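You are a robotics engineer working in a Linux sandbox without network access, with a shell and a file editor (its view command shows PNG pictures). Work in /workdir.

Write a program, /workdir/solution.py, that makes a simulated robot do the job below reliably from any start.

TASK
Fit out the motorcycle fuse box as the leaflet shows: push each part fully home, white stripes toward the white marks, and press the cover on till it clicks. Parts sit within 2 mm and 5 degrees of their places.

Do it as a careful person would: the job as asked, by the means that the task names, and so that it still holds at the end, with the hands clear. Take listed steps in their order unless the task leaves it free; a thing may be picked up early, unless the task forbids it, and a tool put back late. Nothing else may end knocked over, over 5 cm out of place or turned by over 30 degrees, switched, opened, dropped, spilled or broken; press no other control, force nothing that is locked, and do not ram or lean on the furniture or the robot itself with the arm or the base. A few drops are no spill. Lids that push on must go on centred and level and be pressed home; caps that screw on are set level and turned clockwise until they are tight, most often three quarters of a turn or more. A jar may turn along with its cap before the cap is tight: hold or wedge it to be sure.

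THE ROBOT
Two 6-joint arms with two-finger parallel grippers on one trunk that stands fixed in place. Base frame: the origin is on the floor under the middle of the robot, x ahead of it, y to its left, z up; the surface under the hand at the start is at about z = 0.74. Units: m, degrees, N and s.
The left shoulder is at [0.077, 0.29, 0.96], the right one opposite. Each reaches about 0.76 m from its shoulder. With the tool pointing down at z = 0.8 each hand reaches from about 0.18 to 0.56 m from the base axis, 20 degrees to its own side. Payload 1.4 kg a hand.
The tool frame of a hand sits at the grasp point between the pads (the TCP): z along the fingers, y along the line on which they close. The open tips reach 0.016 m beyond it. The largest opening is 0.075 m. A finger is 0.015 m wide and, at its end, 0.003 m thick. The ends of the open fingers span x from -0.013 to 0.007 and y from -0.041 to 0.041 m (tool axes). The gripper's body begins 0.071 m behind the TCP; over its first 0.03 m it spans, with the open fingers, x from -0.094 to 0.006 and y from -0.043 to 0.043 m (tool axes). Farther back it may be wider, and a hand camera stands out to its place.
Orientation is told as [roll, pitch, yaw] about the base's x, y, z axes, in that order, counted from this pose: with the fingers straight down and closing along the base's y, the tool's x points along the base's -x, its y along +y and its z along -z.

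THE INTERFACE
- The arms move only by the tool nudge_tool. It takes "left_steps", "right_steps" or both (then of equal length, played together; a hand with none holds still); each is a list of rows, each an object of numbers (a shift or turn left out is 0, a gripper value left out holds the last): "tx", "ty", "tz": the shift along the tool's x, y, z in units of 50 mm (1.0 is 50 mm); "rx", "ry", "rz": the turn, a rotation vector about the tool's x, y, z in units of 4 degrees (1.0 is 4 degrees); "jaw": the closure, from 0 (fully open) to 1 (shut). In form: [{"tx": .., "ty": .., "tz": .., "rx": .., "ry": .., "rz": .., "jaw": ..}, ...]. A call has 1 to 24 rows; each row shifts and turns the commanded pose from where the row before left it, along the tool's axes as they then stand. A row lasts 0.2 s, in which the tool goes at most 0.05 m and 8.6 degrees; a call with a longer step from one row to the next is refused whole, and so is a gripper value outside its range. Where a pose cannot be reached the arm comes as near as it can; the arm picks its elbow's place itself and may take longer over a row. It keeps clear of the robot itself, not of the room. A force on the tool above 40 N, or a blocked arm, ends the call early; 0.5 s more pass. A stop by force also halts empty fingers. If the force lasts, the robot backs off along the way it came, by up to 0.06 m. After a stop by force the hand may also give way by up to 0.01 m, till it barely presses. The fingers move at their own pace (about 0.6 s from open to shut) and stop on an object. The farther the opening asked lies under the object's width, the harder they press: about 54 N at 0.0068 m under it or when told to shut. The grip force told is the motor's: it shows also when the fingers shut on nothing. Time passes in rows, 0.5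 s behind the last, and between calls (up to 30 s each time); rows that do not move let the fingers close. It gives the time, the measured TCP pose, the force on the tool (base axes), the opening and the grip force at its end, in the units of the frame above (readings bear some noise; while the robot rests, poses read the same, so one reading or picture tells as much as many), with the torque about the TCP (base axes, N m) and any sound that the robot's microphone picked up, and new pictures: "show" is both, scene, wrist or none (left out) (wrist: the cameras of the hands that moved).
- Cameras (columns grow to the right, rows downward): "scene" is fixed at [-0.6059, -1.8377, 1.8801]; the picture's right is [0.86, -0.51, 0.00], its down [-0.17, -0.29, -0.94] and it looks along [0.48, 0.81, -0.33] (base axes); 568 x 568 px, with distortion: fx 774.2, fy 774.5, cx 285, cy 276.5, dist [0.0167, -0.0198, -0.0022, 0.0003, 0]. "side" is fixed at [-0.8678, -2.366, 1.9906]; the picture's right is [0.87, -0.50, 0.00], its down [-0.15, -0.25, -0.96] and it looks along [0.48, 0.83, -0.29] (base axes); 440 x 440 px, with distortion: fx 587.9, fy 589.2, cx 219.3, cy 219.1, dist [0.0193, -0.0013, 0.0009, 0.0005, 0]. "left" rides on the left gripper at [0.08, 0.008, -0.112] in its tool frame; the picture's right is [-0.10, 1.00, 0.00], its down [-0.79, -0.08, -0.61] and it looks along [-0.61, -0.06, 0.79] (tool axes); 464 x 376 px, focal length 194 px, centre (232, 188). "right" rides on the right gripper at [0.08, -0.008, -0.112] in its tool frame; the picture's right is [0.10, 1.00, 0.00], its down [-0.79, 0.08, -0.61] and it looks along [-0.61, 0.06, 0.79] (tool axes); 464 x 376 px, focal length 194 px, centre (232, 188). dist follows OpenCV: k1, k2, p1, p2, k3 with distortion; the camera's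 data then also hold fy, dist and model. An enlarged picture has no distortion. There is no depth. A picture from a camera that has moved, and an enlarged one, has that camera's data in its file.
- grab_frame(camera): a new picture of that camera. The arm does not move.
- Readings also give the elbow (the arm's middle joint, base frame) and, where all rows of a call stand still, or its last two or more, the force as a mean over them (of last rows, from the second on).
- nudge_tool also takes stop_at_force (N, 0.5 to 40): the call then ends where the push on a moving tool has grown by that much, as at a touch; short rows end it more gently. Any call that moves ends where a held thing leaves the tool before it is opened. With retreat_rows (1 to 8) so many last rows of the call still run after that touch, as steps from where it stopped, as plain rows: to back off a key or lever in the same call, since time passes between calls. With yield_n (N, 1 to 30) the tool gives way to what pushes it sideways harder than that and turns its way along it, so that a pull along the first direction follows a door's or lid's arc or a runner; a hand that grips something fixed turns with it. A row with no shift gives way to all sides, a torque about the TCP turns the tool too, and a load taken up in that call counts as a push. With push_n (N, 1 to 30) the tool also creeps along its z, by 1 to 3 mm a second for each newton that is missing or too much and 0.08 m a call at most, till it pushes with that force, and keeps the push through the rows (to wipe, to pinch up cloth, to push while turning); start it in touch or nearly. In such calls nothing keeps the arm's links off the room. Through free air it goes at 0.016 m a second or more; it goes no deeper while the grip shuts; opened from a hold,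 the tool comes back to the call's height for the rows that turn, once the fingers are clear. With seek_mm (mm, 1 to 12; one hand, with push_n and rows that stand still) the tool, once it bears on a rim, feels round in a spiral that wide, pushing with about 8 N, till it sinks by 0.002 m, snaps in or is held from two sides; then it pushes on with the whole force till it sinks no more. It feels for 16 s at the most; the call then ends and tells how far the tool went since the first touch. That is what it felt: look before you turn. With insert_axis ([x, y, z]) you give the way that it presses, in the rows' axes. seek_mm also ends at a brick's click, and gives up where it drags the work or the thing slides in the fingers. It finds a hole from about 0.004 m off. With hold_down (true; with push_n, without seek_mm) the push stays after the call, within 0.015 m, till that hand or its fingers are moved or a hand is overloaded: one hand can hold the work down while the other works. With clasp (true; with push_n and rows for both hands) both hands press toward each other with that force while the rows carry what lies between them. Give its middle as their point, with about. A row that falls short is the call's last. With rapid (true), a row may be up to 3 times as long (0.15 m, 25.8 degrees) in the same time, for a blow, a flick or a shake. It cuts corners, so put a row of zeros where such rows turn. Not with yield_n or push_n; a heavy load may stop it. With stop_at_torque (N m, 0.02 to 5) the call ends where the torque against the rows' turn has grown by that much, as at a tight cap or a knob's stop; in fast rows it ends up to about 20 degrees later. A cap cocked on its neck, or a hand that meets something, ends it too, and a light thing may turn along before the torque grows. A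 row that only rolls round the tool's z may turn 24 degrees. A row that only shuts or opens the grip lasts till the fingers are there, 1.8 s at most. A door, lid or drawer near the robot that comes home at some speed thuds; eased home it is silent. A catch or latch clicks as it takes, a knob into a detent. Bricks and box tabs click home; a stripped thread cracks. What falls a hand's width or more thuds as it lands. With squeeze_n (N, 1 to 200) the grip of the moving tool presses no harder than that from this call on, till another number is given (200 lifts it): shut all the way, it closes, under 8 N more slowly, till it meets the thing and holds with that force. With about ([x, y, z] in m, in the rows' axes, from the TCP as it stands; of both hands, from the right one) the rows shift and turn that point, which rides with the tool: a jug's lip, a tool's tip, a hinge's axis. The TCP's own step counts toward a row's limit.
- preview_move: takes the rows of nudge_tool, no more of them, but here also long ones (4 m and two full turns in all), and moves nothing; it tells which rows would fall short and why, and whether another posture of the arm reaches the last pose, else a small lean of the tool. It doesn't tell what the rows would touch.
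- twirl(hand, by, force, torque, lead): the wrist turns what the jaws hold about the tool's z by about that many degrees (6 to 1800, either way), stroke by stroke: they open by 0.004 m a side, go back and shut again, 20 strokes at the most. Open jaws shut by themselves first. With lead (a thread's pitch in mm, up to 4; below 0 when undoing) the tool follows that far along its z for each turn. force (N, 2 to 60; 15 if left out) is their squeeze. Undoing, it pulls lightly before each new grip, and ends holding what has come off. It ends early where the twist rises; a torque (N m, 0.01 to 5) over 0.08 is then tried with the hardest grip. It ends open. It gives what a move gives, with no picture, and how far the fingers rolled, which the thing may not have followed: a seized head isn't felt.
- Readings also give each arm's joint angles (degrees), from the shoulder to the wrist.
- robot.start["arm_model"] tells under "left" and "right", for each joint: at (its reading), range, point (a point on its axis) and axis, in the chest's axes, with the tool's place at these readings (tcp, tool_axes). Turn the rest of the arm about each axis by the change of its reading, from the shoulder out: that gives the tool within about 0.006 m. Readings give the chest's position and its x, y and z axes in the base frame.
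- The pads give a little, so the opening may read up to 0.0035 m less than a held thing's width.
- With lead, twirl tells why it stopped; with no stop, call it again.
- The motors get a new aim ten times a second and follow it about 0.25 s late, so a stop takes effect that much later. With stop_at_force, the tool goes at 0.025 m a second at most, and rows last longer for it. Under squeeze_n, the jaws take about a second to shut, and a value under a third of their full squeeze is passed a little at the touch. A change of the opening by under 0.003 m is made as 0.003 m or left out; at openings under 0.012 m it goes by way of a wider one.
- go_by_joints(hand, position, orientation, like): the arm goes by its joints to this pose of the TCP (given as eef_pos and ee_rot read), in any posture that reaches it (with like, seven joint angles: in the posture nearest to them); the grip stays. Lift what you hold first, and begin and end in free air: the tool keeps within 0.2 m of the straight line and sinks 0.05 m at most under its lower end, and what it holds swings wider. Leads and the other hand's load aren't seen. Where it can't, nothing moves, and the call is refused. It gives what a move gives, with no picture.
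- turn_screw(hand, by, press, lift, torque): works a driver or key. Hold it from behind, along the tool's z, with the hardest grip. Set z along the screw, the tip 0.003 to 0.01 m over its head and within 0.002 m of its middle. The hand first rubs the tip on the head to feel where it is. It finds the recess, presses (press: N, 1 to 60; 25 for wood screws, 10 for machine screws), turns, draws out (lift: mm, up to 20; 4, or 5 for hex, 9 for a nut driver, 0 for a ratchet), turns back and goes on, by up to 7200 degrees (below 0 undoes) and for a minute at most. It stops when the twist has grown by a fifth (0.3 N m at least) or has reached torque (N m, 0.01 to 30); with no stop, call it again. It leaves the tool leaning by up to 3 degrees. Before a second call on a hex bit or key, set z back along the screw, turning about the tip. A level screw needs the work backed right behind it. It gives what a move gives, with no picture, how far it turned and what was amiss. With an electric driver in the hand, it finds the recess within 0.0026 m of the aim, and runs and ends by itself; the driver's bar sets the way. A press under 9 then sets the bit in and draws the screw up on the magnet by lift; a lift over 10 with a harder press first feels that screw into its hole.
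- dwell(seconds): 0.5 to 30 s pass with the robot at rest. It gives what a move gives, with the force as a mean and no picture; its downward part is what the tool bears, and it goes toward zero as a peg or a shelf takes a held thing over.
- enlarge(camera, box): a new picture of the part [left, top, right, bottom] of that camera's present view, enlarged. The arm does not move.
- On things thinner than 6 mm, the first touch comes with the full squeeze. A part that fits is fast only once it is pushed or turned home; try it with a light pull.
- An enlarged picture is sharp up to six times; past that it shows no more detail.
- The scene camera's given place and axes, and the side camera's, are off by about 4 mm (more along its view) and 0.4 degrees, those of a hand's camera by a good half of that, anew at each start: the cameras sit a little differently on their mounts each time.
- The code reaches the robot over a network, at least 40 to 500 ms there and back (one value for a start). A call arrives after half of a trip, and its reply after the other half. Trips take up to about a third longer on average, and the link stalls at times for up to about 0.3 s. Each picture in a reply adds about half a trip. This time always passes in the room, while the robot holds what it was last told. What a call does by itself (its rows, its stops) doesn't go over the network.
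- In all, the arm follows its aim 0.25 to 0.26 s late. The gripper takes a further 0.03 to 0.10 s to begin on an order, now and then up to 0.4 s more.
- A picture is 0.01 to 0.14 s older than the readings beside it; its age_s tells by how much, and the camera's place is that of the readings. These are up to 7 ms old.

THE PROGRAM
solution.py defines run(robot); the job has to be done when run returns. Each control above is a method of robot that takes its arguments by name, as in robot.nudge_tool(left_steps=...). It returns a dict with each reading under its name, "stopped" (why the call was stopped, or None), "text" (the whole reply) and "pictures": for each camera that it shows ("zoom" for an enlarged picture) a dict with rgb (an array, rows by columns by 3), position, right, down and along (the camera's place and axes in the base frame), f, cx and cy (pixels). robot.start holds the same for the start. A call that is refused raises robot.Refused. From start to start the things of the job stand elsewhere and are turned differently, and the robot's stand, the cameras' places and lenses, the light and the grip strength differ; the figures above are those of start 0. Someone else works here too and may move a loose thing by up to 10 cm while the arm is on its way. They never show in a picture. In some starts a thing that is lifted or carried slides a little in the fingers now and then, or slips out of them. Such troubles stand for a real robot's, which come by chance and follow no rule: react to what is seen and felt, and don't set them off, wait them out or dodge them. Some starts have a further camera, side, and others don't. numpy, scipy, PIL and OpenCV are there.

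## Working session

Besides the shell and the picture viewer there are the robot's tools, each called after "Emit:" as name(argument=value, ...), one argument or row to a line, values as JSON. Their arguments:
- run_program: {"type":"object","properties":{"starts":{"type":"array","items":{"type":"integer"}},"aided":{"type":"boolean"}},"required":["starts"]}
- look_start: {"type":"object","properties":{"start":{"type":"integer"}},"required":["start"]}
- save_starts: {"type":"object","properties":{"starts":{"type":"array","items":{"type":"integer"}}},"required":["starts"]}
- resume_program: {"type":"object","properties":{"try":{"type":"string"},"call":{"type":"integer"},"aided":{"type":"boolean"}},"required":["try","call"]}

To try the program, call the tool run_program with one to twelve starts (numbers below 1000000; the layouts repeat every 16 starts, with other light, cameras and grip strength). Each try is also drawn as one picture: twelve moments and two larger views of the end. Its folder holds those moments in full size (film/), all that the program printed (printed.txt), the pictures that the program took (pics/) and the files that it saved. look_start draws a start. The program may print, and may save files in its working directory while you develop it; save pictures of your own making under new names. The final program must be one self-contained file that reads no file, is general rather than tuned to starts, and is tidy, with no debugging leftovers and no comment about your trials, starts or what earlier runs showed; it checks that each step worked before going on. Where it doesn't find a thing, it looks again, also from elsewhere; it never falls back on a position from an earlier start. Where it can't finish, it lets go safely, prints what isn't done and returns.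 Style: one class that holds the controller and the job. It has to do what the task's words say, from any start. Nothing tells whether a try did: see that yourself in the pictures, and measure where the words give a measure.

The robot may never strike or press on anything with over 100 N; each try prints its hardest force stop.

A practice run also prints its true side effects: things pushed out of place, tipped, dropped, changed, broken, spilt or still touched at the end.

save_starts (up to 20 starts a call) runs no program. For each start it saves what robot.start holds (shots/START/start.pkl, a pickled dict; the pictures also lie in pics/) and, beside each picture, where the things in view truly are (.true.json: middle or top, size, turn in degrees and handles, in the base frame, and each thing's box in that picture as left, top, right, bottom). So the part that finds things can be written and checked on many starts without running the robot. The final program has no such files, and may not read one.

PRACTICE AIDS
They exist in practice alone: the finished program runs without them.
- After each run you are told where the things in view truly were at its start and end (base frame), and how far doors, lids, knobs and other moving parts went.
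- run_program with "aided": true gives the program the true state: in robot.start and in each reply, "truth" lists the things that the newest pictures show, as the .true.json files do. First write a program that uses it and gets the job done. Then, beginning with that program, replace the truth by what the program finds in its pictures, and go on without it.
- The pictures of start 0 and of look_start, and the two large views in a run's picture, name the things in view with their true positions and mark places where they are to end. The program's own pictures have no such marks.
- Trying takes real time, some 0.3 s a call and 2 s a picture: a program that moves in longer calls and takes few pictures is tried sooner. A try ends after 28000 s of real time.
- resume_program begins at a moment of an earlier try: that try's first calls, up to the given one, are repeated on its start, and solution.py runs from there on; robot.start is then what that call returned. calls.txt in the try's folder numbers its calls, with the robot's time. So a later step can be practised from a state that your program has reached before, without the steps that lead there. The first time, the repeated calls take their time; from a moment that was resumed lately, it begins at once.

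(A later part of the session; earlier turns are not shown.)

```bash
cd /workdir; cat src/g_core.py; cat dev/dbg.py dev/e20.py
```

```text
# ---------------------------------------------------------------- the controller

class Trouble(Exception):
    """A step did not work out."""


class FuseBoxFitter:
    """Fits out the fuse box. All poses are kept in one frame, which is tied to the box as it is first seen."""

    def __init__(self, robot):
        self.robot = robot
        self.reading = dict(robot.start)
        self.heard = []
        self.shunned = []
        self.glances = []
        self.hands = [self.new_hand(name, side) for name, side in SIDES.items()]
        self.box = Record(shape=box_shape(), pose=None)
        self.parts = [new_part(*line) for line in LEAFLET]
        self.holders = [new_part(kind, kind, "slate") for kind in ("relay holder", "fuse holder")]
        self.leaflet = Record(shape=leaflet_shape(), pose=None)
        self.furniture = [(shape([block((-300, 150), (-420, 420), (700, 950))]), pose()),
                          (shape([block((100, 1300), (-900, 900), (-100, -1))]), pose(None, TABLE * EZ))]

    def new_hand(self, name, side):
        aim = read_pose(self.reading, name)
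        joints = arm_joints(side, aim)
        mount = inverse(aim) @ camera_pose(self.reading["pictures"][name])
        return Record(name=name, side=side, aim=aim, motors=joints, links=joints, wound=np.zeros(6),
                      errors=np.zeros(18),
                      base=pose(), zeros=np.zeros(6), tip=pose(), sightings=[],
                      mount=mount, eye=mount, table=None, load=None, grasp=None, width=0.0)

    def other(self, hand):
        return self.hands[hand is self.hands[0]]

    # ------------------------------------------------------------ where the hands truly are

    def note(self, hand, read):
        """Follows the motors by a pose that was read, and the links through their play."""
        motors = arm_joints(hand.side, read)
        if np.isfinite(motors).all():
            hand.motors, hand.links = motors, np.clip(hand.links, motors - PLAY, motors + PLAY)

    def call(self, control, **arguments):
        """Calls a control of the robot, and takes in the sounds and readings of its reply."""
        try:
            reply = getattr(self.robot, control)(**arguments)
        except self.robot.Refused as refusal:
            raise Trouble(str(refusal)) from refusal
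        self.heard += [line for line in reply["text"].splitlines() if line.startswith("heard")]
        if "left_eef_pos" in reply:
            self.reading = reply
            for hand in self.hands:
                self.note(hand, read_pose(reply, hand.name))
        return reply

    def tool(self, hand, links=None):
        """The true pose of a hand's tool, now or at these joint angles."""
        return hand.base @ arm_pose(hand.side, (hand.links if links is None else links) + hand.zeros) @ hand.tip

    def links_for(self, hand, poses):
        return arm_joints(hand.side, inverse(hand.base) @ poses @ inverse(hand.tip)) - hand.zeros

    def spare(self, hand, poses):
        """How far the joints stay from their limits at these poses; negative out of reach."""
        links = self.links_for(hand, poses)
        return np.nan_to_num(np.minimum(links - LIMITS[0], LIMITS[1] - links).min(axis=-1), nan=-1.0)

    def opening(self, hand):
        return self.reading[hand.name + "_grip_width"]

    def force(self, hand):
        return np.array(self.reading.get(hand.name + "_mean force", self.reading[hand.name + "_contact_force"]))

    def learn_arm(self, hand, seen):
        """Fits the arm's joint and base errors to all its sightings of the box, this one included."""
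        tool = self.tool(hand)
        lever = np.eye(6)
        lever[:3, 3:] = np.cross(np.eye(3), tool[:3, 3] - seen.pose[:3, 3]).T
        spread = lever @ np.linalg.inv(seen.info) @ lever.T + np.linalg.inv(belief(0.5, 0.12))
        hand.sightings.append((hand.links, self.box.pose @ inverse(seen.pose) @ tool, np.linalg.inv(spread)))
        prior, origin = np.diag(ARM_DOUBTS ** -2.0), pose(None, shoulder(hand.side))
        for step in range(4):
            normal, pull = prior.copy(), -prior @ hand.errors
            for links, true, weight in hand.sightings[:12] + hand.sightings[12:][-40:]:
                tool, points, axes = arm_chain(hand.side, links + hand.zeros)
                axes = np.vstack([np.eye(3), axes])
                points = np.vstack([[shoulder(hand.side)] * 3, points])
                slopes = np.c_[np.eye(6, 3), np.c_[np.cross(axes, tool[:3, 3] - points), axes].T,
                               np.kron(np.eye(2), tool[:3, :3])]
                miss = twist_to(hand.base @ tool @ hand.tip, true)
                weight = weight / (1 + (step > 1) * miss @ weight @ miss / 30)
                normal += slopes.T @ weight @ slopes
                pull += slopes.T @ weight @ miss
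            hand.errors = hand.errors + np.linalg.solve(normal, pull)
            hand.base = nudged(origin, hand.errors[:6]) @ inverse(origin)
            hand.zeros, hand.tip = hand.errors[6:12], nudged(pose(), hand.errors[12:])

    # ------------------------------------------------------------ moving

    def command(self, hand, aims, jaw=None, still=3, **options):
        """Plays commanded poses of a hand, then some still rows. Tells whether a touch ended them."""
        aims = aims + (aims[-1:] or [hand.aim]) * still
        for first in range(0, len(aims), 24):
            path = [hand.aim] + aims[first:first + 24]
            rows = [rows_between(a, b) for a, b in zip(path, path[1:])]
            if jaw is not None:
                rows[0]["jaw"] = jaw
            reply = self.call("nudge_tool", **{hand.name + "_steps": rows}, **options)
            hand.aim = path[-1]
            for change in np.nan_to_num(np.diff(arm_joints(hand.side, np.array(path)), axis=0)):
                hand.wound = np.clip(hand.wound + change, -SLACK, SLACK)
            if reply["stopped"] or "out of reach" in reply["text"]:
                hand.aim = read_pose(reply, hand.name)
                if "as was asked" in (reply["stopped"] or ""):
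                    return True
                hand.wound = np.zeros(6)
                raise Trouble(reply["stopped"] or "the arm fell short")
        return False

    def aimed_joints(self, hand):
        joints = arm_joints(hand.side, hand.aim)
        return joints if np.isfinite(joints).all() else hand.motors

    def aims_along(self, hand, path, step=0.04):
        """Commanded poses that take the links along a path of joint angles, with friction and play taken up."""
        joints, wound = [self.aimed_joints(hand)], hand.wound
        for change in np.diff([hand.links, *path], axis=0):
            change = change + (np.sign(change) * SLACK - wound) * np.minimum(np.abs(change) / (0.3 * DEG), 0.8)
            wound = np.clip(wound + change, -SLACK, SLACK)
            joints.append(np.clip(joints[-1] + change, *STOPS))
        aims = []
        for start, end in zip(joints, joints[1:]):
            ends = [arm_pose(hand.side, start + share * (end - start)) for share in np.linspace(0, 1, 5)]
            distance, angle = 4 * np.max([apart(a, b) for a, b in zip(ends, ends[1:])], axis=0)
            count = int(max(distance / step, angle / (8 * DEG), np.abs(end - start).max() / (10 * DEG))) + 1
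            aims += [arm_pose(hand.side, start + (end - start) * (k + 1) / count) for k in range(count)]
        return aims

    def allowed(self, hand, path):
        """Whether the robot would follow a path of joint angles without stopping short of itself."""
        aims = [hand.aim] + self.aims_along(hand, path)
        aims = [aims[k] for k in np.unique(np.linspace(0, len(aims) - 1, 25).round().astype(int))]
        try:
            reply = self.robot.preview_move(**{hand.name + "_steps": list(map(rows_between, aims, aims[1:]))})
        except self.robot.Refused:
            return True
        return "fall short" not in reply["text"]

    def line(self, hand, goal, step=0.01, **options):
        """Moves the tool straight to a pose."""
        start = self.tool(hand)
        twist = twist_to(start, goal)
        count = int(max(np.linalg.norm(twist[:3]) / step, np.linalg.norm(twist[3:]) / (5 * DEG))) + 1
        poses = np.array([nudged(start, twist * (k + 1) / count) for k in range(count)])
        if self.spare(hand, poses[-1]) < -6 * DEG or not np.isfinite(self.links_for(hand, poses)).all():
            raise Trouble("out of reach")
        return self.command(hand, self.aims_along(hand, self.links_for(hand, poses)), **options)

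    def slopes(self, hand):
        """How the tool's place moves with each joint."""
        tool, points, axes = arm_chain(hand.side, hand.links + hand.zeros)
        return np.cross(axes, tool[:3, 3] - points).T

    def settle(self, hand, goal, within=1.0, tries=5):
        """Corrects the tool's place till the motors tell that it is within these mm, along the base's axes."""
        weights, shares = 1 / (np.ones(3) * within), np.array([1, 0.5, 0, 1, 0, 0])
        weights = weights / weights.max()
        for _ in range(tries):
            miss = twist_to(self.tool(hand), goal)
            if (np.abs(miss[:3]) <= np.array(within) * MM).all() and np.linalg.norm(miss[3:]) < 1.3 * DEG:
                return
            if self.force(hand)[2] > 12:
                return
            if np.linalg.norm(miss[3:]) > 1.3 * DEG or np.linalg.norm(miss[:3]) > 4 * MM:
                self.line(hand, goal)
                continue
            slopes = self.slopes(hand) * weights[:, None] * shares
            change = 0.9 * shares * np.linalg.solve(slopes.T @ slopes + 0.002 * np.eye(6), slopes.T @ (miss[:3] * weights))
            self.command(hand, self.aims_along(hand, [hand.links + change]))

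    def bear(self, hand, force):
        """Makes a tool that stands on something push straight down with about this force."""
        change = GIVE * (((self.force(hand) - force * EZ) * (0.6, 0.6, 1)) @ self.slopes(hand))
        joints, count = self.aimed_joints(hand), 3 + int(np.abs(change).max() / (3 * DEG))
        self.command(hand, [arm_pose(hand.side, np.clip(joints + change * (k + 1) / count, *STOPS))
                            for k in range(count)])

    def grip(self, hand, opening, **options):
        self.command(hand, [], jaw_for(opening), still=2, **options)

    # ------------------------------------------------------------ looking

    def gripper(self, hand, opening=None):
        return hand_shape(hand.side, round(2000 * (self.opening(hand) if opening is None else opening)) / 2)

    def holder_of(self, part):
        return next((hand for hand in self.hands if hand.load is part), None)

    def place_of(self, part):
        hand = self.holder_of(part)
        return self.tool(hand) @ hand.grasp if hand else part.pose

    def things(self, *without):
        """Shapes and poses of the box, the parts and the hands, without these."""
        things = [(thing.shape, self.place_of(thing)) for thing in [self.box, self.leaflet] + self.holders + self.parts
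                  if not any(thing is other for other in without)]
        things += [(self.gripper(hand), self.tool(hand)) for hand in self.hands
                   if not any(hand is other for other in without)]
        return [(body, place) for body, place in things if place is not None]

    def look(self, hand, point=None, width=None):
        """A view of the hand's camera; with a point, enlarged to show this width in metres round it."""
        whole = self.robot.start["pictures"][hand.name]
        size = np.array(whole["rgb"].shape[1::-1], float)
        corner, span = np.zeros(2), size
        if point is not None:
            local = apply(inverse(self.tool(hand) @ hand.eye), point)
            depth = max(local[2], 0.03)
            span = size * np.clip(width * whole["f"] * np.linalg.norm(local) / depth ** 2 / size[0], 1 / 6, 1)
            middle = local[:2] / depth * whole["f"] + (whole["cx"], whole["cy"])
            corner = np.clip(middle - span / 2, 0, size - span)
        picture = self.call("enlarge", camera=hand.name, box=[*map(float, corner), *map(float, corner + span)])
        picture = picture["pictures"]["zoom"]
        self.note(hand, camera_pose(picture) @ inverse(hand.mount))
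        return Record(rgb=picture["rgb"].astype(np.float32), f=picture["f"], read=camera_pose(picture),
                      centre=np.array([picture["cx"], picture["cy"]]), camera=self.tool(hand) @ hand.eye,
                      table=hand.table, blockers=[], cache={},
                      hands=[(self.gripper(own), self.tool(own)) for own in self.hands])

    def find_fingers(self, hand):
        """Learns where the camera truly sits on the hand, from the open fingertips."""
        view = self.look(hand, self.tool(hand)[:3, 3], 0.12)
        hand.mount = inverse(read_pose(self.reading, hand.name)) @ view.read
        view.camera, fingers, prior = hand.mount, self.gripper(hand), belief(4, 0.25)
        found = [slide_search(fingers, pose(None, hand.mount[:3, 2] * depth * MM), view, 36, 2)
                 for depth in range(-12, 13, 3)]
        fit = max((fit_edges(fingers, place, [view], prior, pose(), (5, 3, 2, 2), 4)
                   for _, place in sorted(found, key=lambda f: -f[0])[:3]), key=lambda f: f.support)
        if fit.support > 0.55:
            hand.eye = inverse(fit.pose) @ hand.mount
        return fit.support > 0.55

    def sight_box(self, hand, view, doubt=0.0):
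        """Fits the box in a view, searching this far in metres first, and learns from it. Gives the fit or None."""
        view.blockers = self.things(self.box)
        starts = [self.box.pose]
        if doubt:
            reach = doubt * view.f / np.linalg.norm(self.box.pose[:3, 3] - view.camera[:3, 3])
            found = [slide_search(self.box.shape, nudged(self.box.pose, np.r_[view.camera[:3, 2] * depth, 0, 0, yaw]),
                                  view, reach, 3)
                     for depth in np.array([-0.5, 0, 0.5]) * doubt for yaw in np.array([-2, 0, 2]) * doubt]
            starts = [place for _, place in sorted(found, key=lambda f: -f[0])[:3]]
        prior = belief(2 + 500 * doubt, 0.5 + 200 * doubt)
        fit = max((fit_edges(self.box.shape, start, [view], prior, reaches=(8, 6, 4, 3, 2, 2)) for start in starts),
                  key=lambda f: f.support)
        if fit.support < 0.62 or fit.count < 60:
            return None
        self.learn_arm(hand, fit)
        return fit
import sys


# ================= development only
import pickle, time
np.set_printoptions(suppress=True,linewidth=220,formatter={'float':lambda x:'%g'%(round(x,2)+0)})
def tw(a,b):
    t=twist_to(a,b); return np.r_[t[:3]*1000,t[3:]/DEG].round(1)
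_n=[0]
def snap(view,items,tag):
    im=cv2.resize(view.rgb.clip(0,255).astype(np.uint8),None,fx=2,fy=2,interpolation=cv2.INTER_CUBIC); bl=view.blockers
    for (body,place),col in zip(items,[(255,0,0),(0,255,0),(0,255,255),(255,0,255)]*5):
        view.blockers=[b for b in bl if b[0] is not body]; l=outline(body,place,view,2.5)
        if l is not None:
            for u,v in np.round((l.pixels+0.5)*2-0.5).astype(int): im[v:v+2,u:u+2]=col
    view.blockers=bl; _n[0]+=1; cv2.imwrite('d%03d_%s.jpg'%(_n[0],tag.replace(' ','_')),im[...,::-1])
TN={'ignition module':'ignition module','diode':'brown diode','flasher':'flasher can','cover':'clear fuse cover'}
def truth_pose(part,t,roll=-115):
    az=(t['yaw']+{'fuse':180,'relay':180,'flasher':90}.get(part.kind,270))*DEG
    if part.kind=='cover' or t['tilt']<10: R=turn(EZ*(t['yaw']+90)*DEG)
    else:
        a={'fuse':90,'relay':-90,'flasher':roll}.get(part.kind,0)*DEG; u=np.array([np.cos(a),np.sin(a),0])
        z=np.array([np.cos(az),np.sin(az),0]); R=np.array([EZ,np.cross(z,EZ),z]).T@np.array([u,np.cross(EZ,u),EZ])
    return pose(R,np.array(t['centre'])-R@part.shape.middle)

LOG=open('trace.txt','w')
def log(*a): print(*a,file=LOG,flush=True)
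def seed(c,only=False):
    LAY=pickle.load(open('/workdir/dev/out/layouts.pkl','rb')); T=c.robot.start['truth']
    k=max(range(16),key=lambda k:sum(any(np.linalg.norm(np.array(t['centre'])-u['centre'])<0.003 for u in LAY[k]) for t in T)); L=list(LAY[k])
    if k==0: L.append(dict(name='purple blade fuse',centre=[0.664,-0.16,0.742],yaw=-157.,tilt=88))
    H=[t for t in L if 'holder' in t['name']]; t=[t for t in H if 'fuse' in t['name']]
    b=np.array(t[0]['centre'])+[0.017,-0.28,0] if t else np.array(H[0]['centre'])+[0.007,0.28,0]
    W=c.box.pose@inverse(pose(None,[b[0],b[1],TABLE])); c.W=W
    if only:
        out=[]
        for p in c.parts:
            n=TN.get(p.name,'black relay' if p.kind=='relay' else p.paint+' blade fuse'); t=[t for t in L if t['name']==n]
            if p.pose is None: out.append(p.name+' MISSING'); continue
            if not t: continue
            e=min((tw(W@truth_pose(p,u)@f,p.pose) for u in t for f in [pose(),pose(turn(np.pi*EZ))][:1+(p.kind not in KEYED)]),key=np.linalg.norm)
            if np.linalg.norm(e[:3])>5 or np.linalg.norm(e[3:])>8: out.append('%s %s'%(p.name,e))
        return out,[h.pose is not None for h in c.holders]
    for t in H: c.furniture.append((shape([block(around(0,t['size'][0]*1000),around(0,t['size'][1]*1000),(-8,8))]),W@pose(turn(EZ*t['yaw']*DEG),t['centre'])))
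    0 and c.furniture.append((shape([piece([(x,y,z) for y in (-110,230) for x,z in ((168,0),(230,210),(330,0))])],[(-.96,0,.28)]),c.box.pose))
    for p in c.parts:
        n=TN.get(p.name,'black relay' if p.kind=='relay' else p.paint+' blade fuse'); t=[t for t in L if t['name']==n]
        if t: L.remove(t[0]); p.pose=W@truth_pose(p,t[0])
def desc(h): return 'c%s z%s a%d p%s'%(np.round(h.pose[:3,1],1)+0,np.round(h.pose[:3,2],1)+0,h.area,(h.pose[:3,3]*1000).round().astype(int))
class Proxy:
    def __init__(s,robot): s.r=robot; s.start=robot.start; s.Refused=robot.Refused; s.n=0
    def __getattr__(s,k):
        f=getattr(s.r,k)
        def g(**a):
            s.n+=1; return f(**a)
        return g
def checkpoint(c,tag=''):
    st={k:v for k,v in c.__dict__.items() if k!='robot' and not callable(v)}
    st['reading']={k:v for k,v in c.reading.items() if k!='pictures'}; st['_start']=c.robot.start
    caches=[(p,p.seat_holds) for p in c.parts]
    for p,_ in caches: p.seat_holds={}
    pickle.dump(st,open('state_%04d.pkl'%c.robot.n,'wb')); log('## call',c.robot.n,tag)
    for p,v in caches: p.seat_holds=v
def restore(robot,path):
    st=pickle.load(open(path,'rb')); c=FuseBoxFitter.__new__(FuseBoxFitter); c.robot=Proxy(robot); c.robot.start=st.pop('_start'); c.__dict__.update(st)
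    c.robot.n=int(path[-8:-4]); return c
def wrap(c,name):
    def deco(f):
        old=getattr(c,name); g=lambda *a,**k: f(old,*a,**k); g.__name__=name; setattr(c,name,g)
    return deco
def trace(c):
    @wrap(c,'refit')
    def _(old,part,place,view,*a,**k):
        f=old(part,place,view,*a,**k); who=sys._getframe(2).f_code.co_name
        if who=='review' and f.support>0.45: return f
        snap(view,[(part.shape,f.pose)],part.name[:6])
        log('  d%03d'%_n[0],who[:7],'s%.2f n%d'%(f.support,f.count),tw(place,f.pose)); return f
    @wrap(c,'call')
    def _(old,control,**a):
        r=old(control,**a); x={k:v for k,v in a.items() if 'steps' not in k}
        if control=='enlarge':
            if 'heard' in r['text']: log('  heard in look')
            return r
        known=('eef_pos','ee_rot','contact_force','mean force','_torque:','grip_width','finger_force','joint angles','_elbow','chest','clock','stopped','stops so far','joints allow','head pan')
        extra=[l[:150] for l in r['text'].split('\n') if l and not any(k in l[:32] for k in known)]
        if r['stopped'] or extra or 'push_n' in x:
            h=([h for h in c.hands if h.name+'_steps' in a] or c.hands)[0]; st=(r['stopped'] or '')[11:]
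            log('  call',c.robot.n,*['%s=%s'%(k[:7],v) for k,v in x.items()],'touch' if 'as much as was asked' in st else st[:160],extra or '',c.force(h).round(0),round(c.opening(h)*1000,1))
        return r
    @wrap(c,'search')
    def _(old,part,view,point):
        t=time.time(); f=old(part,view,point); snap(view,[(part.shape,f[0].pose)],'find '+part.name[:6]); log('  d%03d find'%_n[0],part.name,(point*1000).round()[:2],*['s%.2f e%d'%(x.support,evidence(x)) for x in f[:3]],'n%d'%f[0].count,'up',f[0].pose[2,:3].round(1),'z%.0f'%(1000*(apply(f[0].pose,part.shape.corners)[:,2].min()-TABLE)),shows_paint(view,part,f[0].pose),'%.0fs'%(time.time()-t)); return f
    @wrap(c,'bear')
    def _(old,hand,force):
        r=old(hand,force); log('  bear',force,c.force(hand).round(0),hand.load and tw(c.box.pose@hand.load.seat,c.place_of(hand.load))[:5]); return r
    @wrap(c,'settle')
    def _(old,hand,goal,*a,**k):
        out=[tw(goal,c.tool(hand))]; cm=c.command
        def command(*a,**k):
            r=cm(*a,**k); out.append(tw(goal,c.tool(hand))); return r
        c.command=command
        try: return old(hand,goal,*a,**k)
        finally: del c.command; log('  settle',*['%s%s'%(t[:3],'R'*int(np.linalg.norm(t[3:])>1.3)) for t in out])
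    @wrap(c,'close_on')
    def _(old,hand,part,hold,place):
        t=tw(hold.pose,inverse(place)@c.tool(hand)); F=c.force(hand).round(0)
        try: old(hand,part,hold,place)
        finally: snap(c.close_up(hand,part,place),[(part.shape,place),(c.gripper(hand),c.tool(hand))],'shut'); log('  d%03d shut at'%_n[0],t,F,round(c.opening(hand)*1000,1))
import sys
def steps(c):
    def note(name,show):
        @wrap(c,name)
        def _(old,*a,**k):
            log('>',name,'@%d'%c.robot.n,*show(*a,**k)); return old(*a,**k)
    note('pick_up',lambda p,k:(p.name,k.hand.name,desc(k.hold),round(k.cost,1),(p.pose[:3,3]*1000).round()))
    note('hand_over',lambda h,w:(h.name,desc(hold_at(h.load,inverse(h.grasp),h.width)),'->',desc(w.take),round(w.cost,1)))
    note('insert',lambda h,w:(h.name,desc(hold_at(h.load,inverse(h.grasp),h.width)),round(w.cost,1),(c.links_for(h,w.seat@inverse(h.grasp))/DEG).round()))
    note('lay_down',lambda h,p,o:(h.name,(p[:3,3]*1000).round()))
    note('touch_down',lambda h,p,t,*a:(h.name,p.name,(c.links_for(h,t)/DEG).round()))
    note('put_aside',lambda h:(h.name,))
    note('drag',lambda p:(p.name,))
    @wrap(c,'check_seat')
    def _(old,part,seat,cams):
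        old(part,seat,cams); log('> seat',part.name,'HOME' if part.home else 'not home',c.heard)
    @wrap(c,'recover')
    def _(old,part=None):
        import traceback; e=sys.exc_info(); log('!! TROUBLE @%d'%c.robot.n,part and part.name,str(e[1])[:200],'/'.join(f.name for f in traceback.extract_tb(e[2]) if f.name not in ('_','<lambda>','attempt')))
        old(part)
    @wrap(c,'attempt')
    def _(old,tries,step,*a,**k):
        p=k.get('part')
        if p and p.home: return True
        if p: checkpoint(c,p.name+' t=%d cpu=%d'%(c.reading['clock'],time.process_time()))
        return old(tries,step,*a,**k)
    @wrap(c,'place_over_box')
    def _(old,part,*a):
        r=old(part,*a); log('  over',None if r is None else min((tw(c.box.pose@s,r) for s in seats_of(part)),key=lambda t:abs(t[5]))); return r
def run(robot):
    c=FuseBoxFitter(Proxy(robot)); trace(c); steps(c); c.do_job(); log('## end t=%d cpu=%d'%(c.reading['clock'],time.process_time()))
```

```bash
cd /workdir; cat src/i_plan.py
```

```text
    # ------------------------------------------------------------ planning

    def strain(self, hand, poses):
        """A cost that grows near the joints' limits and near postures that failed, and is infinite out of reach."""
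        spare = self.spare(hand, poses)
        cost = (1 - spare / (20 * DEG)).clip(0) ** 2
        for own, links in self.shunned:
            if own is hand:
                cost = cost + np.exp(-(((self.links_for(hand, poses) - links) / (20 * DEG)) ** 2).sum(axis=-1))
        return np.where(spare > 2 * DEG, cost, np.inf)

    def access(self, hand, place, width, things):
        """The cost of coming down on a tool pose from above, and the opening that there is room for."""
        strain = self.strain(hand, np.array([place, shifted(place, RISE * EZ)])).max()
        if np.isfinite(strain):
            for extra, cost in ((14, 0), (9, 0.3), (5, 1.0)):
                opening = min(width + extra * MM, 0.075)
                gap = self.clearance(hand, place, things, opening)
                if gap > 0.2 * MM:
                    return strain + cost, opening
        return np.inf, None

    def seat_cost(self, part, hold):
        """How ill a hold suits pushing a part in."""
        if hold.pose[2, 2] > -0.45 or abs(hold.pose[2, 1]) > 0.3 or hold.area < 4:
            return np.inf
        off_centre = abs(hold.spot @ np.cross(hold.pose[:3, 1], EZ)) / (0.1 if part.kind == "cover" else 0.012)
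        lean, sideways = np.arccos(min(1, -hold.pose[2, 2])) / (50 * DEG), abs(hold.pose[1, 2])
        return 40 / hold.area + lean ** 3 + 3 * sideways ** 2 + off_centre

    def seating(self, hand, part, hold):
        """The cheapest way to put a part home with this hold."""
        if hand.name not in hold.seating:
            best, grip = Record(cost=np.inf, take=None), self.seat_cost(part, hold)
            for seat in seats_of(part) if np.isfinite(grip) else ():
                place, things = self.box.pose @ seat @ hold.pose, self.things(part, *self.hands) + self.furniture
                cost, opening = self.access(hand, place, hold.width, things)
                if grip + cost < best.cost and self.clearance(hand, place, things, hold.width) > MM:
                    best = Record(cost=grip + cost, take=None, seat=self.box.pose @ seat, opening=opening)
            hold.seating[hand.name] = best
        return hold.seating[hand.name]

    def seat_holds(self, hand, part):
        """The holds with which a hand reaches a part's seat, with their least costs, the cheapest first."""
        if not part.seat_holds:
            angles = {"flasher": range(0, 180, 20), "cover": (0,)}.get(part.kind, (0, 90))
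            found = holds(part, [turn(a * DEG * EZ) @ EX for a in angles], (EZ, 1.5 * MM), -EZ, range(-56, 57, 7))
            poses, grips = np.array([hold.pose for hold in found]), [self.seat_cost(part, hold) for hold in found]
            for own in self.hands:
                costs = grips + np.min([self.strain(own, self.box.pose @ seat @ poses) for seat in seats_of(part)], axis=0)
                order = [k for k in np.argsort(costs)[:500] if np.isfinite(costs[k])]
                marks = [apply(found[k].pose, finger_marks(found[k].width + 5 * MM)) for k in order]
                part.seat_holds[own.name] = Record(costs=costs[order], holds=[found[k] for k in order],
                                                   marks=np.array(marks, np.float32).reshape(-1, *finger_marks(0).shape))
        return part.seat_holds[hand.name]

    def finger_gap(self, giver, give, take):
        """How near the hands come to each other while a part changes from one hold to the other."""
        taker, least = self.other(giver), 1.0
        for loose_give, back_give, loose_take, back_take in (
                (0, 0, 0, 0), (0, 0, 10, 0), (8, 0, 0, 0), (0, 0, 10, 14), (8, 14, 0, 0), (0, 0, 10, 30), (8, 30, 0, 0)):
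            gap = gaps(self.gripper(giver, give.width + loose_give * MM), drawn_back(give.pose, back_give * MM),
                       self.gripper(taker, take.width + loose_take * MM), drawn_back(take.pose, back_take * MM))
            least = min(least, (gap - HAND_MARGINS - HAND_MARGINS[:, None]).min())
            if least < MM:
                break
        return least

    def meeting(self, giver, part, give, take):
        """A pose of the part in free air at which both hands reach it with these holds, and its cost."""
        taker = self.other(giver)
        spots = np.array(list(itertools.product((0.36, 0.43), (-0.1, 0, 0.1), (TABLE + 0.09, TABLE + 0.15))))
        places = np.tile(np.eye(4), (len(spots) * len(TURNS), 1, 1))
        places[:, :3, :3], places[:, :3, 3] = np.tile(TURNS, (len(spots), 1, 1)), np.repeat(spots, len(TURNS), axis=0)
        costs = 4 * (places[:, 2, 3] - TABLE - 0.09)
        for hand, hold in ((giver, give), (taker, take)):
            for back in (0, RISE):
                costs = costs + self.strain(hand, places @ drawn_back(hold.pose, back)) / 2
                places, costs = places[np.isfinite(costs)], costs[np.isfinite(costs)]
            sights = places[:, :3, :3] @ unit(part.shape.middle - (hold.pose @ hand.eye)[:3, 3])
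            costs = costs + 0.25 * (1 + sights[:, 2])
        things = self.things(part, *self.hands) + self.furniture + [LOW_AIR]
        for k in np.argsort(costs)[:25]:
            tools = places[k] @ give.pose, places[k] @ take.pose
            if (self.arms_apart(giver, self.links_for(giver, tools[0]), self.links_for(taker, tools[1])) > 0.01
                    and all(self.clearance(hand, tool, things, 0.075) > 12 * MM
                            for hand, tool in zip((giver, taker), tools))):
                return places[k], costs[k]
        return None, np.inf

    def onward(self, hand, part, hold):
        """The cheapest way home for a part held like this: straight on, or by way of the other hand."""
        if hand.name not in hold.onward:
            taker, best, searches = self.other(hand), self.seating(hand, part, hold), 0
            takes, fingers = self.seat_holds(taker, part), self.gripper(hand, hold.width)
            count = np.searchsorted(takes.costs, best.cost - HANDING - 0.2) if part.kind != "cover" else 0
            ends = fingers.first_planes
            planes = (fingers.planes[:ends[4]] @ inverse(hold.pose)).astype(np.float32)
            near = np.maximum.reduceat(takes.marks[:count] @ planes[:, :3].T + planes[:, 3], ends[:4], axis=2)
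            near = near.min(axis=(1, 2), initial=1.0)
            bounds = takes.costs[:count] + handing_cost(near)
            for k in np.argsort(bounds):
                if bounds[k] + 0.3 >= best.cost or searches == 3:
                    break
                take = takes.holds[k]
                cost = self.seating(taker, part, take).cost
                if cost + HANDING + 0.3 >= best.cost:
                    continue
                cost += handing_cost(self.finger_gap(hand, hold, take))
                if cost + 0.3 < best.cost:
                    place, extra = self.meeting(hand, part, hold, take)
                    searches += 1
                    if cost + extra < best.cost:
                        best = Record(cost=cost + extra, take=take, meeting=place)
            hold.onward[hand.name] = best
        return hold.onward[hand.name]

    def least_onward(self, hand, part, hold):
        """About the least that the way home can cost, known without working it out."""
        if hand.name in hold.onward:
            return hold.onward[hand.name].cost
        handed = HANDING + 0.7 + self.seat_holds(self.other(hand), part).costs.min(initial=np.inf)
        return min(self.seat_cost(part, hold) + 0.1, handed)

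    def table_holds(self, part, askew=False):
        """Holds for a part as it lies, with their costs. Those askew only serve to move it."""
        up = part.pose[2, :3]
        closings = [axis for axis in (EX, EY) if abs(axis @ up) < 0.5]
        if part.kind == "flasher":
            closings = [unit(np.cross(up, EZ))] if abs(up[2]) < 0.7 else [
                turn(a * DEG * EZ) @ EX for a in range(0, 180, 30)]
        if part.kind == "cover":
            closings = [axis for axis in (EX, EZ) if abs(axis @ up) < 0.5]
        if askew:
            closings = [turn(up * a * DEG) @ closings[0] for a in range(-80, 91, 10) if a and part.kind != "cover"]
        tilts = [way * tilt for tilt in (7, 14, 21, 28, 35, 39, 43, 47, 51, 55, 60) for way in (1, -1)] + [0]
        found = holds(part, closings, (up, (part.shape.corners @ up).min() + 0.5 * MM), -up, tilts)
        return [(20 / hold.area + np.linalg.norm(hold.spot) / (4 * part.shape.radius)
                 + (np.arccos(np.clip(-hold.pose[:3, 2] @ up, -1, 1)) / (60 * DEG)) ** 2
                 + askew * (0.3 + 0.6 * abs(np.sin(2 * np.arccos(np.clip(hold.pose[2, 1], -1, 1))))), hold)
                for hold in found if hold.width < 0.069]

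    def picks(self, place, found):
        """The (cost, hand, hold) that are in reach for a part at this pose, the cheapest first."""
        picks = []
        for hand in self.hands if found else ():
            strains = self.strain(hand, place @ np.array([hold.pose for _, hold in found]))
            picks += [(cost, strain, hand, hold) for (cost, hold), strain in zip(found, strains) if np.isfinite(strain)]
        return [(cost, hand, hold) for cost, _, hand, hold in sorted(picks, key=lambda p: p[0] + p[1])]

    def best_pick(self, part, place, found, limit=np.inf):
        """The cheapest of these holds with which a part at this pose gets home."""
        things, best = self.things(part, *self.hands) + self.furniture, None
        for cost, hand, hold in self.picks(place, found):
            least = cost + self.least_onward(hand, part, hold)
            if least < limit:
                extra, opening = self.access(hand, place @ hold.pose, hold.width, things)
                if least + extra < limit and cost + extra + self.onward(hand, part, hold).cost < limit:
                    limit = cost + extra + self.onward(hand, part, hold).cost
                    best = Record(cost=limit, hand=hand, hold=hold, opening=opening)
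        return best

    def free_places(self, part, up):
        """Poses in which a part can be laid on the free table in front of the robot, and what each costs."""
        things = self.things(part, *self.hands) + self.furniture[2:]
        reach = round(part.shape.radius / MM)
        yard = shape([drum([(reach, 0), (reach, 30)], sides=8)])
        spots = [(room(yard, pose(None, (x, y, TABLE)), things).min(), x, y)
                 for x in np.arange(0.3, 0.5, 0.03) for y in np.arange(-0.33, 0.34, 0.03)]
        spots = [(max(0, 1 - gap / 0.05) + 1.5 * abs(y) + 3 * abs(x - 0.37), x, y) for gap, x, y in spots if gap > 0.008]
        spots = sorted(spots)[:40]
        turned = [resting(part, up, yaw) for yaw in np.arange(24) * 15 * DEG]
        return (np.array([shifted(place, (x, y, TABLE)) for _, x, y in spots for place in turned]),
                np.repeat([cost for cost, _, _ in spots], len(turned)))

    def first_picks(self, part, place, found, count=8):
        """Some unlike ways to get hold of a part at this pose, whatever comes next."""
        things, firsts = self.things(part, *self.hands) + self.furniture, []
        for cost, hand, hold in self.picks(place, found):
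            if all(hand is not f.hand or apart(f.hold.pose, hold.pose)[1] > 25 * DEG for f in firsts):
                extra, opening = self.access(hand, place @ hold.pose, hold.width, things)
                if np.isfinite(extra):
                    firsts.append(Record(cost=cost + extra, hand=hand, hold=hold, opening=opening))
            if len(firsts) == count:
                break
        return firsts

    def best_move(self, part, firsts, found):
        """Of these picks the one, and the place to lay the part, from which it gets home most cheaply."""
        if not firsts:
            return None
        places, costs = self.free_places(part, stable_up(part, part.pose))
        things = self.things(part, *self.hands) + self.furniture
        values, limit, table = np.full(len(places), UNPLANNED), np.inf, self.furniture[1:2]
        for cost, hold in sorted(found, key=lambda f: f[0]):
            for hand in self.hands:
                if cost + self.least_onward(hand, part, hold) < limit:
                    strains = self.strain(hand, places @ hold.pose)
                    if np.isfinite(self.access(hand, places[strains.argmin()] @ hold.pose, hold.width, table)[0]):
                        totals = cost + self.onward(hand, part, hold).cost + strains
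                        values, limit = np.minimum(values, totals), min(limit, totals.min() + 0.3)
        totals = np.array([first.cost + self.strain(first.hand, places @ first.hold.pose) for first in firsts])
        totals = totals + 0.5 * costs + values
        best, tried = None, 0
        for i, k in zip(*np.unravel_index(np.argsort(totals, axis=None)[:400], totals.shape)):
            if not np.isfinite(totals[i, k]) or tried == 12 or (best and totals[i, k] + 0.1 > best.cost):
                break
            first = firsts[i]
            extra, opening = self.access(first.hand, places[k] @ first.hold.pose, first.hold.width, things)
            if np.isfinite(extra):
                then, tried = self.best_pick(part, places[k], found, values[k] + 1.5), tried + 1
                cost = first.cost + extra + 0.5 * costs[k] + (then.cost if then else UNPLANNED)
                if not best or cost < best.cost:
                    best = Record(cost=cost, pick=first, place=places[k], opening=opening)
        return best

    def fingertip_poses(self, part, point):
        """Unlike (hand, tool pose) with which shut fingertips press down on a point of a part, the best first."""
        poses = TOUCHES.copy()
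        poses[:, :3, 3] += point
        things, found = self.things(part, *self.hands) + self.furniture, []
        for hand in self.hands:
            wrist = np.nan_to_num(self.links_for(hand, poses))[:, 4:]
            costs = (self.strain(hand, poses) + (np.arccos(-poses[:, 2, 2].clip(-1, 1)) / (45 * DEG)) ** 2
                     + np.abs(wrist) @ (1.5, 0.2))
            own = []
            for k in np.argsort(costs)[:min(300, np.isfinite(costs).sum())]:
                if (len(own) < 4 and all(apart(poses[k], place)[1] > 12 * DEG for _, _, place in own)
                        and self.clearance(hand, shifted(poses[k], -3 * MM * EZ), things, 0) > 0):
                    own.append((costs[k], hand, poses[k]))
            found += own
        return [(hand, place) for _, hand, place in sorted(found, key=lambda f: f[0])]

    def best_drag(self, part):
        """How to slide a part along the table with a fingertip, to where it can be picked up or is nearer."""
        found, best = self.table_holds(part) + self.table_holds(part, askew=True), None
        things = self.things(part, *self.hands) + self.furniture
        top = np.r_[apply(part.pose, part.middle)[:2], apply(part.pose, part.body)[:, 2].max()]
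        touches = self.fingertip_poses(part, top)
        for length, way in itertools.product((0.03, 0.05, 0.08), range(90, 271, 15)):
            shift = length * turn(way * DEG * EZ) @ EX
            steps = np.linspace(0.3, 1.1, 5)[:, None] * shift
            if min(room(part.shape, shifted(part.pose, step + 4 * MM * EZ), things).min() for step in steps) < 2 * MM:
                continue
            for hand, touch in touches:
                if all(self.spare(hand, shifted(touch, step)) > 0
                       and self.clearance(hand, shifted(touch, step), things, 0) > 0 for step in steps):
                    firsts = self.first_picks(part, shifted(part.pose, shift), found, 3)
                    distance = min(np.linalg.norm(top + shift - shoulder(side)) for side in SIDES.values())
                    cost = sum(([first.cost for first in firsts] + [5] * 3)[:3]) + 10 * distance + 10 * length
                    if not best or cost < best.cost:
                        best = Record(cost=cost, hand=hand, touch=touch, shift=shift)
                    break
        return best
```

```bash
cd /workdir; cat src/d_model.py src/f_grasp.py
```

```text
# ---------------------------------------------------------------- the things of the job, in mm
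#
# The box's frame lies on the table, with the fuse strip along y and the white marks toward -x.
# A part's frame lies in the middle of its underside and has the box's axes when the part sits home.

TABLE = 0.74
SOCKET_TOP = 34
STRIP_X = -42
KEYED = ("module", "relay", "flasher")
FUSE_COLOURS = ("red", "green", "blue", "orange", "yellow", "purple")

# The colour steps, inside minus outside, that the outline of each paint may make. Others may step any way.
CONTRAST = {paint: np.array(steps, np.float32).reshape(-1, 3).T for paint, steps in {
    "light": (0.33, 0.33, 0.33), "slot": (-0.33, -0.33, -0.33), "black": (-0.33, -0.33, -0.33),
    "white": (0.4, 0.3, 0.25), "brown": [(0.6, -1.1, 0.1), (1, -0.7, -0.2)], "red": (0.7, -0.5, -0.3),
    "green": (-0.6, 0.7, -0.2), "blue": (-0.55, -0.1, 0.65), "orange": (0.65, -0.1, -0.6),
    "yellow": (0.4, 0.35, -0.75), "purple": (0.25, -0.75, 0.5), "slate": (-0.7, -0.3, 0.4),
    "clear": [(-1.3, 0, 1.4), (0.3, 0.33, 0.37)], "paper": [(-1, 0, 1.2), (0.4, 0.4, 0.4)]}.items()}

# Blades as (x, y, whether the blade's width runs along x).
BLADES = {"module": [(2, y, True) for y in (17, 9, 1, -16)],
          "diode": [(0, y, True) for y in (5, -5)],
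          "relay": [(8, 0, False), (-7, 0, True), (0, 8.5, True), (0, -8.5, True)],
          "flasher": [(6, 0, False), (-5, 0, True)],
          "fuse": [(x, 0, True) for x in (4.6, -4.6)]}

# The leaflet's order: name, kind, paint, and the middle of the socket.
LEAFLET = [("ignition module", "module", "blue", 62, 40), ("diode", "diode", "brown", 62, -50),
           ("start relay", "relay", "black", 10, 75), ("lights relay", "relay", "black", 10, 25),
           ("fan relay", "relay", "black", 10, -25), ("flasher", "flasher", "can", 10, -75),
           *((colour + " fuse", "fuse", colour, STRIP_X, 65 - 26 * i) for i, colour in enumerate(FUSE_COLOURS)),
           ("cover", "cover", "clear", STRIP_X, 0)]


def blades(kind, width, length):
    sections = ((0, width, 0.8), (1.5 - length, width, 0.8), (-length, width - 1.6, 0.3))
    return [piece([(x + a * (wide if along else thick), y + b * (thick if along else wide), z)
                   for z, wide, thick in sections for a in (-0.5, 0.5) for b in (-0.5, 0.5)], "metal")
            for x, y, along in BLADES[kind]]


def stripe(face, top):
    return block((face - 0.4, face + 4), (-8, 8), (top - 8, top + 0.4), "white")


def part_shape(kind, paint):
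    if kind == "module":
        return shape([block((-12, 12), (-27, 27), (0, 42), paint, 2), stripe(-12, 42), *blades(kind, 6.3, 10)])
    if kind == "diode":
        return shape([block((-6.5, 6.5), (-10, 10), (0, 17), paint, 1), *blades(kind, 6.3, 8)])
    if kind == "relay":
        return shape([block((-14, 14), (-14, 14), (0, 26), paint, 1.5), stripe(-14, 26), *blades(kind, 6.3, 10)])
    if kind == "flasher":
        return shape([drum([(15, 5), (15, 32.5), (13.5, 34)], paint), stripe(-14.8, 34),
                      drum([(15.1, 0), (15.1, 5)], "black"), *blades(kind, 6.3, 10.2)])
    if kind == "fuse":
        return shape([block((-9.15, 9.15), (-2.3, 2.3), (0, 10.9), paint, 0.4),
                      block((-9.55, 9.55), (-2.7, 2.7), (10.4, 12.4), paint, 0.4), *blades(kind, 5.2, 6.8)])
    if kind == "cover":
        return shape([block((-17.5, 17.5), (-79.5, 79.5), (-8, 16), paint)])
    length, width = {"fuse holder": (160, 130), "relay holder": (140, 170)}[kind]
    return shape([block(around(0, length), around(0, width), (0, 16), paint)])


def leaflet_shape():
    """The board, with the middle of its lower edge at the origin, and its stand."""
    return shape([piece([(x + behind, y, z) for x, z in ((0, 2), (134, 265)) for y in (-210, 210) for behind in (0, 3)], "paper"),
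                  piece([(x, y, z) for x, z in ((8, 0), (134, 250), (193, 0)) for y in (-170, 170)])], [(-0.89, 0, 0.45)])


def box_shape():
    level = (SOCKET_TOP, SOCKET_TOP)
    sizes = {"module": (26.3, 56.3), "diode": (16.3, 22.3), "relay": (30.3, 30.3), "flasher": (32.3, 32.3),
             "cover": (28.3, 152.3)}
    pieces = [block((-79.7, 83.7), (-99.8, 99.8), (2.8, 22.1), "black", 2.9),
              block((-86.3, 92.6), (-124.7, 124.7), (0, 2.8), "metal"),
              block(around(STRIP_X, 36), (-80, 80), (22, 26)),
              block((43, 58), (-140, -100), (0, 20)), block((52, 80), (-151, -128), (0, 20)),
              block((75, 150), (-154, -137), (0, 20)), block((147, 181), (-164, -132), (0, 22)),
              *(block(around(x, 11), around(y, 11), (0, 7)) for x in (-78, 84) for y in (-115, 115))]
    for _, kind, _, x, y in LEAFLET:
        if kind in sizes:
            xs, ys = around(x, sizes[kind][0]), around(y, sizes[kind][1])
            pieces += [block(xs, ys, level, "light"), block(xs, ys, (22, SOCKET_TOP - 0.05))]
        wide, thick = (7.2, 2.6) if kind == "fuse" else (8.3, 2.8)
        pieces += [block(around(x + dx, wide if along else thick), around(y + dy, thick if along else wide),
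                         level, "slot") for dx, dy, along in BLADES.get(kind, ())]
    return shape(pieces)


LOW_AIR = shape([block((100, 1300), (-900, 900), (-100, 25))]), pose(None, TABLE * EZ)


@functools.lru_cache(maxsize=None)
def hand_shape(side, opening):
    """A gripper in its tool frame, at an opening in mm. Its first two solids are the fingertips."""
    inner = opening / 2
    sections = [[(6.9, 0, 14.8), (-3.9, 0, 14.8), (7, 2.8, 15.8), (-2.9, 2.8, 15.8), (-16.6, 0, 0),
                 (7, 0, -13.5), (7.5, 7.8, -13.5), (-25, 0, -13.5), (-22, 4, -13.5)],
                [(7, 0, -13), (7.5, 7.8, -13), (-27, 0, -13), (-27, 7.8, -13),
                 (7, 0, -31.4), (7.5, 15, -31.4), (-42.5, 0, -31.4), (-42.5, 15, -31.4)],
                [(7, 0, -31), (7.5, 15, -31), (-42.5, 0, -31), (-42.5, 15, -31),
                 (7, 0, -58), (7.5, 25, -58), (-90, 0, -58), (-90, 25, -58)]]
    fingers = [piece([(x, way * (inner + y), z) for x, y, z in section], None if k else "black")
               for k, section in enumerate(sections) for way in (1, -1)]
    wide = max(43, inner + 26)
    camera = apply(pose(turn(-38 * DEG * EY), (87, 8 * side, -121.5)), block(*[(-12, 12)] * 3).points / MM)
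    body = [block((-95, 8), (-wide, wide), (-85, -56)), block((-74, -14), (-30, 30), (-200, -85), bevel=14),
            piece(camera), block((-20, 80), (-14, 14), (-135, -112))]
    return shape(fingers + body, [(-0.79, 0, 0.62), (0.62, 0, 0.79), (-0.5, 0, 0.87),
                                  (0, 0.98, 0.17), (0, -0.98, 0.17)])


# ---------------------------------------------------------------- ways to hold a part

PAD = np.array([(7, 15), (-4, 15), (-16.5, 0), (-25, -13), (7, -13)]) * MM      # a finger's inner face: tool x, z
TIPS = np.array([(7, 15.8), (-3.9, 15.8), (-16.6, 0), (-27, -13), (7.5, -13)]) * MM
HAND_MARGINS = np.array([0, 0, 1, 1, 2.5, 2.5, 4, 5, 5, 5]) * MM                # for each solid of a gripper
RISE = 0.04                                                                     # the height of an approach
HANDING, UNPLANNED = 0.8, 12.0                                                  # costs of steps in a plan
LEAST_SUPPORT = {"can": 0.52, "slate": 0.8}                                      # of a fit, for a thing to count as found
SQUEEZE = {"cover": 18}
TURNS = Rotation.random(1500, 0).as_matrix()


def new_part(name, kind, paint, x=0, y=0):
    body = part_shape(kind, paint)
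    points = np.vstack([p.points for p in body.solids if p.paint not in ("metal", "white")])
    return Record(name=name, kind=kind, paint=paint, shape=body, body=points, pose=None, last_seen=None,
                  home=False, presses=0, moves=0, handings=0, seat_holds={},
                  middle=(points.min(axis=0) + points.max(axis=0)) / 2, length=-body.corners[:, 2].min(),
                  seat=pose(None, np.array([x, y, SOCKET_TOP]) * MM))


def hold_at(part, place, width):
    """A hold with the tool at this pose in the part's frame: how much of the pads bears on the part, and where."""
    points = part.body
    plane = place[:3, [0, 2]]
    face = cv2.convexHull(((points - place[:3, 3]) @ plane / MM).astype(np.float32))
    area, patch = cv2.intersectConvexConvex(face, (PAD / MM).astype(np.float32))
    spot = place[:3, 3] + plane @ patch[:, 0].mean(axis=0) * MM - part.middle if area > 0 else np.zeros(3)
    return Record(pose=place, width=width, area=area, spot=spot, seating={}, onward={})


def holds(part, closings, floor, toward, tilts):
    """Holds that close along these axes, tilted from pointing toward, with the fingers above a (normal, height)."""
    points, middle, found = part.body, part.middle, {}
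    for closing in closings:
        span = (part.shape.corners if abs(closing[2]) > 0.3 else points) @ closing
        centre = middle + closing * ((span.max() + span.min()) / 2 - middle @ closing)
        straight = unit(toward - closing * (toward @ closing))
        rise = unit(floor[0] - closing * (floor[0] @ closing))
        aside = np.cross(closing, straight)
        for way, tilt in itertools.product((1, -1), tilts):
            rotation = frame(way * closing, turn(closing * tilt * DEG) @ straight)
            tips = TIPS @ rotation[:, [0, 2]].T
            lowest = (tips @ floor[0]).min() - abs(closing @ floor[0]) * (np.ptp(span) / 2 + 8 * MM)
            wide, deep = np.ptp(points @ aside), np.ptp(points @ straight)
            for across, depth in itertools.product((0, 0.14, -0.14, 0.28, -0.28, 0.42, -0.42), (1, 0.67, 0.45)):
                position = centre + aside * (across * wide - tips[:2].mean(axis=0) @ aside)
                position = position + straight * (min(depth * deep, depth * 0.03) - deep / 2 - (tips @ straight).max())
                position = position + rise * max(0, floor[1] - lowest - position @ floor[0]) / (rise @ floor[0])
                key = (*closing, way, tilt, *np.round(position / (1.5 * MM)))
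                if key not in found:
                    found[key] = hold_at(part, pose(rotation, position), np.ptp(span))
    return [hold for hold in found.values() if hold.area > 15]


def seats_of(part):
    """The poses in the box's frame at which a part is home."""
    return [part.seat, part.seat @ pose(turn(np.pi * EZ))][:1 + (part.kind not in KEYED)]


def drawn_back(place, distance):
    return shifted(place, -distance * place[:3, 2])


def finger_marks(opening):
    """Points along the edges of the fingers, in the tool's frame."""
    rim = np.vstack([np.linspace(a, b, 7) for a, b in zip(TIPS, np.roll(TIPS, -1, axis=0))])
    return np.array([(x, way * (opening / 2 + out), z) for x, z in rim for way in (1, -1) for out in (0, 3 * MM)])


def is_askew(hold):
    """Whether the fingers close on a part's corners or blades rather than on its sides."""
    return abs(hold.pose[2, 1]) > 0.1


def touches():
    """Tool poses in which the lowest edge of the shut fingertips lies at the origin."""
    tips, found = np.vstack([solid.points for solid in hand_shape(1, 0).solids[:2]]), []
    for bearing, pitch, roll in itertools.product(range(-70, 71, 7), range(0, 69, 4), (0, 90, -90)):
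        rotation = turn(bearing * DEG * EZ) @ turn(-pitch * DEG * EY) @ FINGERS_DOWN @ turn(roll * DEG * EZ)
        points = tips @ rotation.T
        low = points[:, 2].min()
        middle = np.average(points, axis=0, weights=np.exp((low - points[:, 2]) / MM))
        found.append(pose(rotation, -np.r_[middle[:2], low]))
    return np.array(found)


TOUCHES = touches()


def resting_axes(part):
    """The axes of a part that can point up while it lies at rest."""
    if part.kind == "flasher":
        return [turn(a * DEG * EZ) @ EX for a in range(0, 360, 30)] + [-EZ]
    if part.kind in ("relay", "module"):
        return [EX, -EX, EY, -EY, -EZ]
    return {"fuse": [EY, -EY], "diode": [EX, -EX, EY, -EY, -EZ]}.get(part.kind, [EZ])


def alike(part, a, b):
    """Whether a part at these two poses is turned about the same way, as far as one can tell."""
    flips = [pose(), pose(turn(np.pi * EZ))][:1 + (part.kind not in KEYED)]
    return min(apart(a @ flip, b)[1] for flip in flips) < 25 * DEG


def resting(part, up, yaw=0.0):
    """The pose of a part that lies with this axis up, with its middle over the origin of a level surface."""
    rotation = turn(yaw * EZ) @ frame(EX if abs(up[0]) < 0.7 else EY, up).T
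    return pose(rotation, -(rotation @ part.shape.middle) * (1, 1, 0) - (part.shape.corners @ up).min() * EZ)


def stable_up(part, place):
    """The axis of a part that will point up once it lies flat."""
    up = place[2, :3]
    if part.kind == "flasher" and abs(up[2]) < 0.7:
        return unit(up * (1, 1, 0))
    return np.eye(3)[np.abs(up).argmax()] * np.sign(up[np.abs(up).argmax()])


def handing_cost(gap):
    """The cost of a change of hands with this gap between them."""
    return np.where(gap >= MM, HANDING + 2 * np.clip(1 - gap / (4.5 * MM), 0, 1), np.inf)
```

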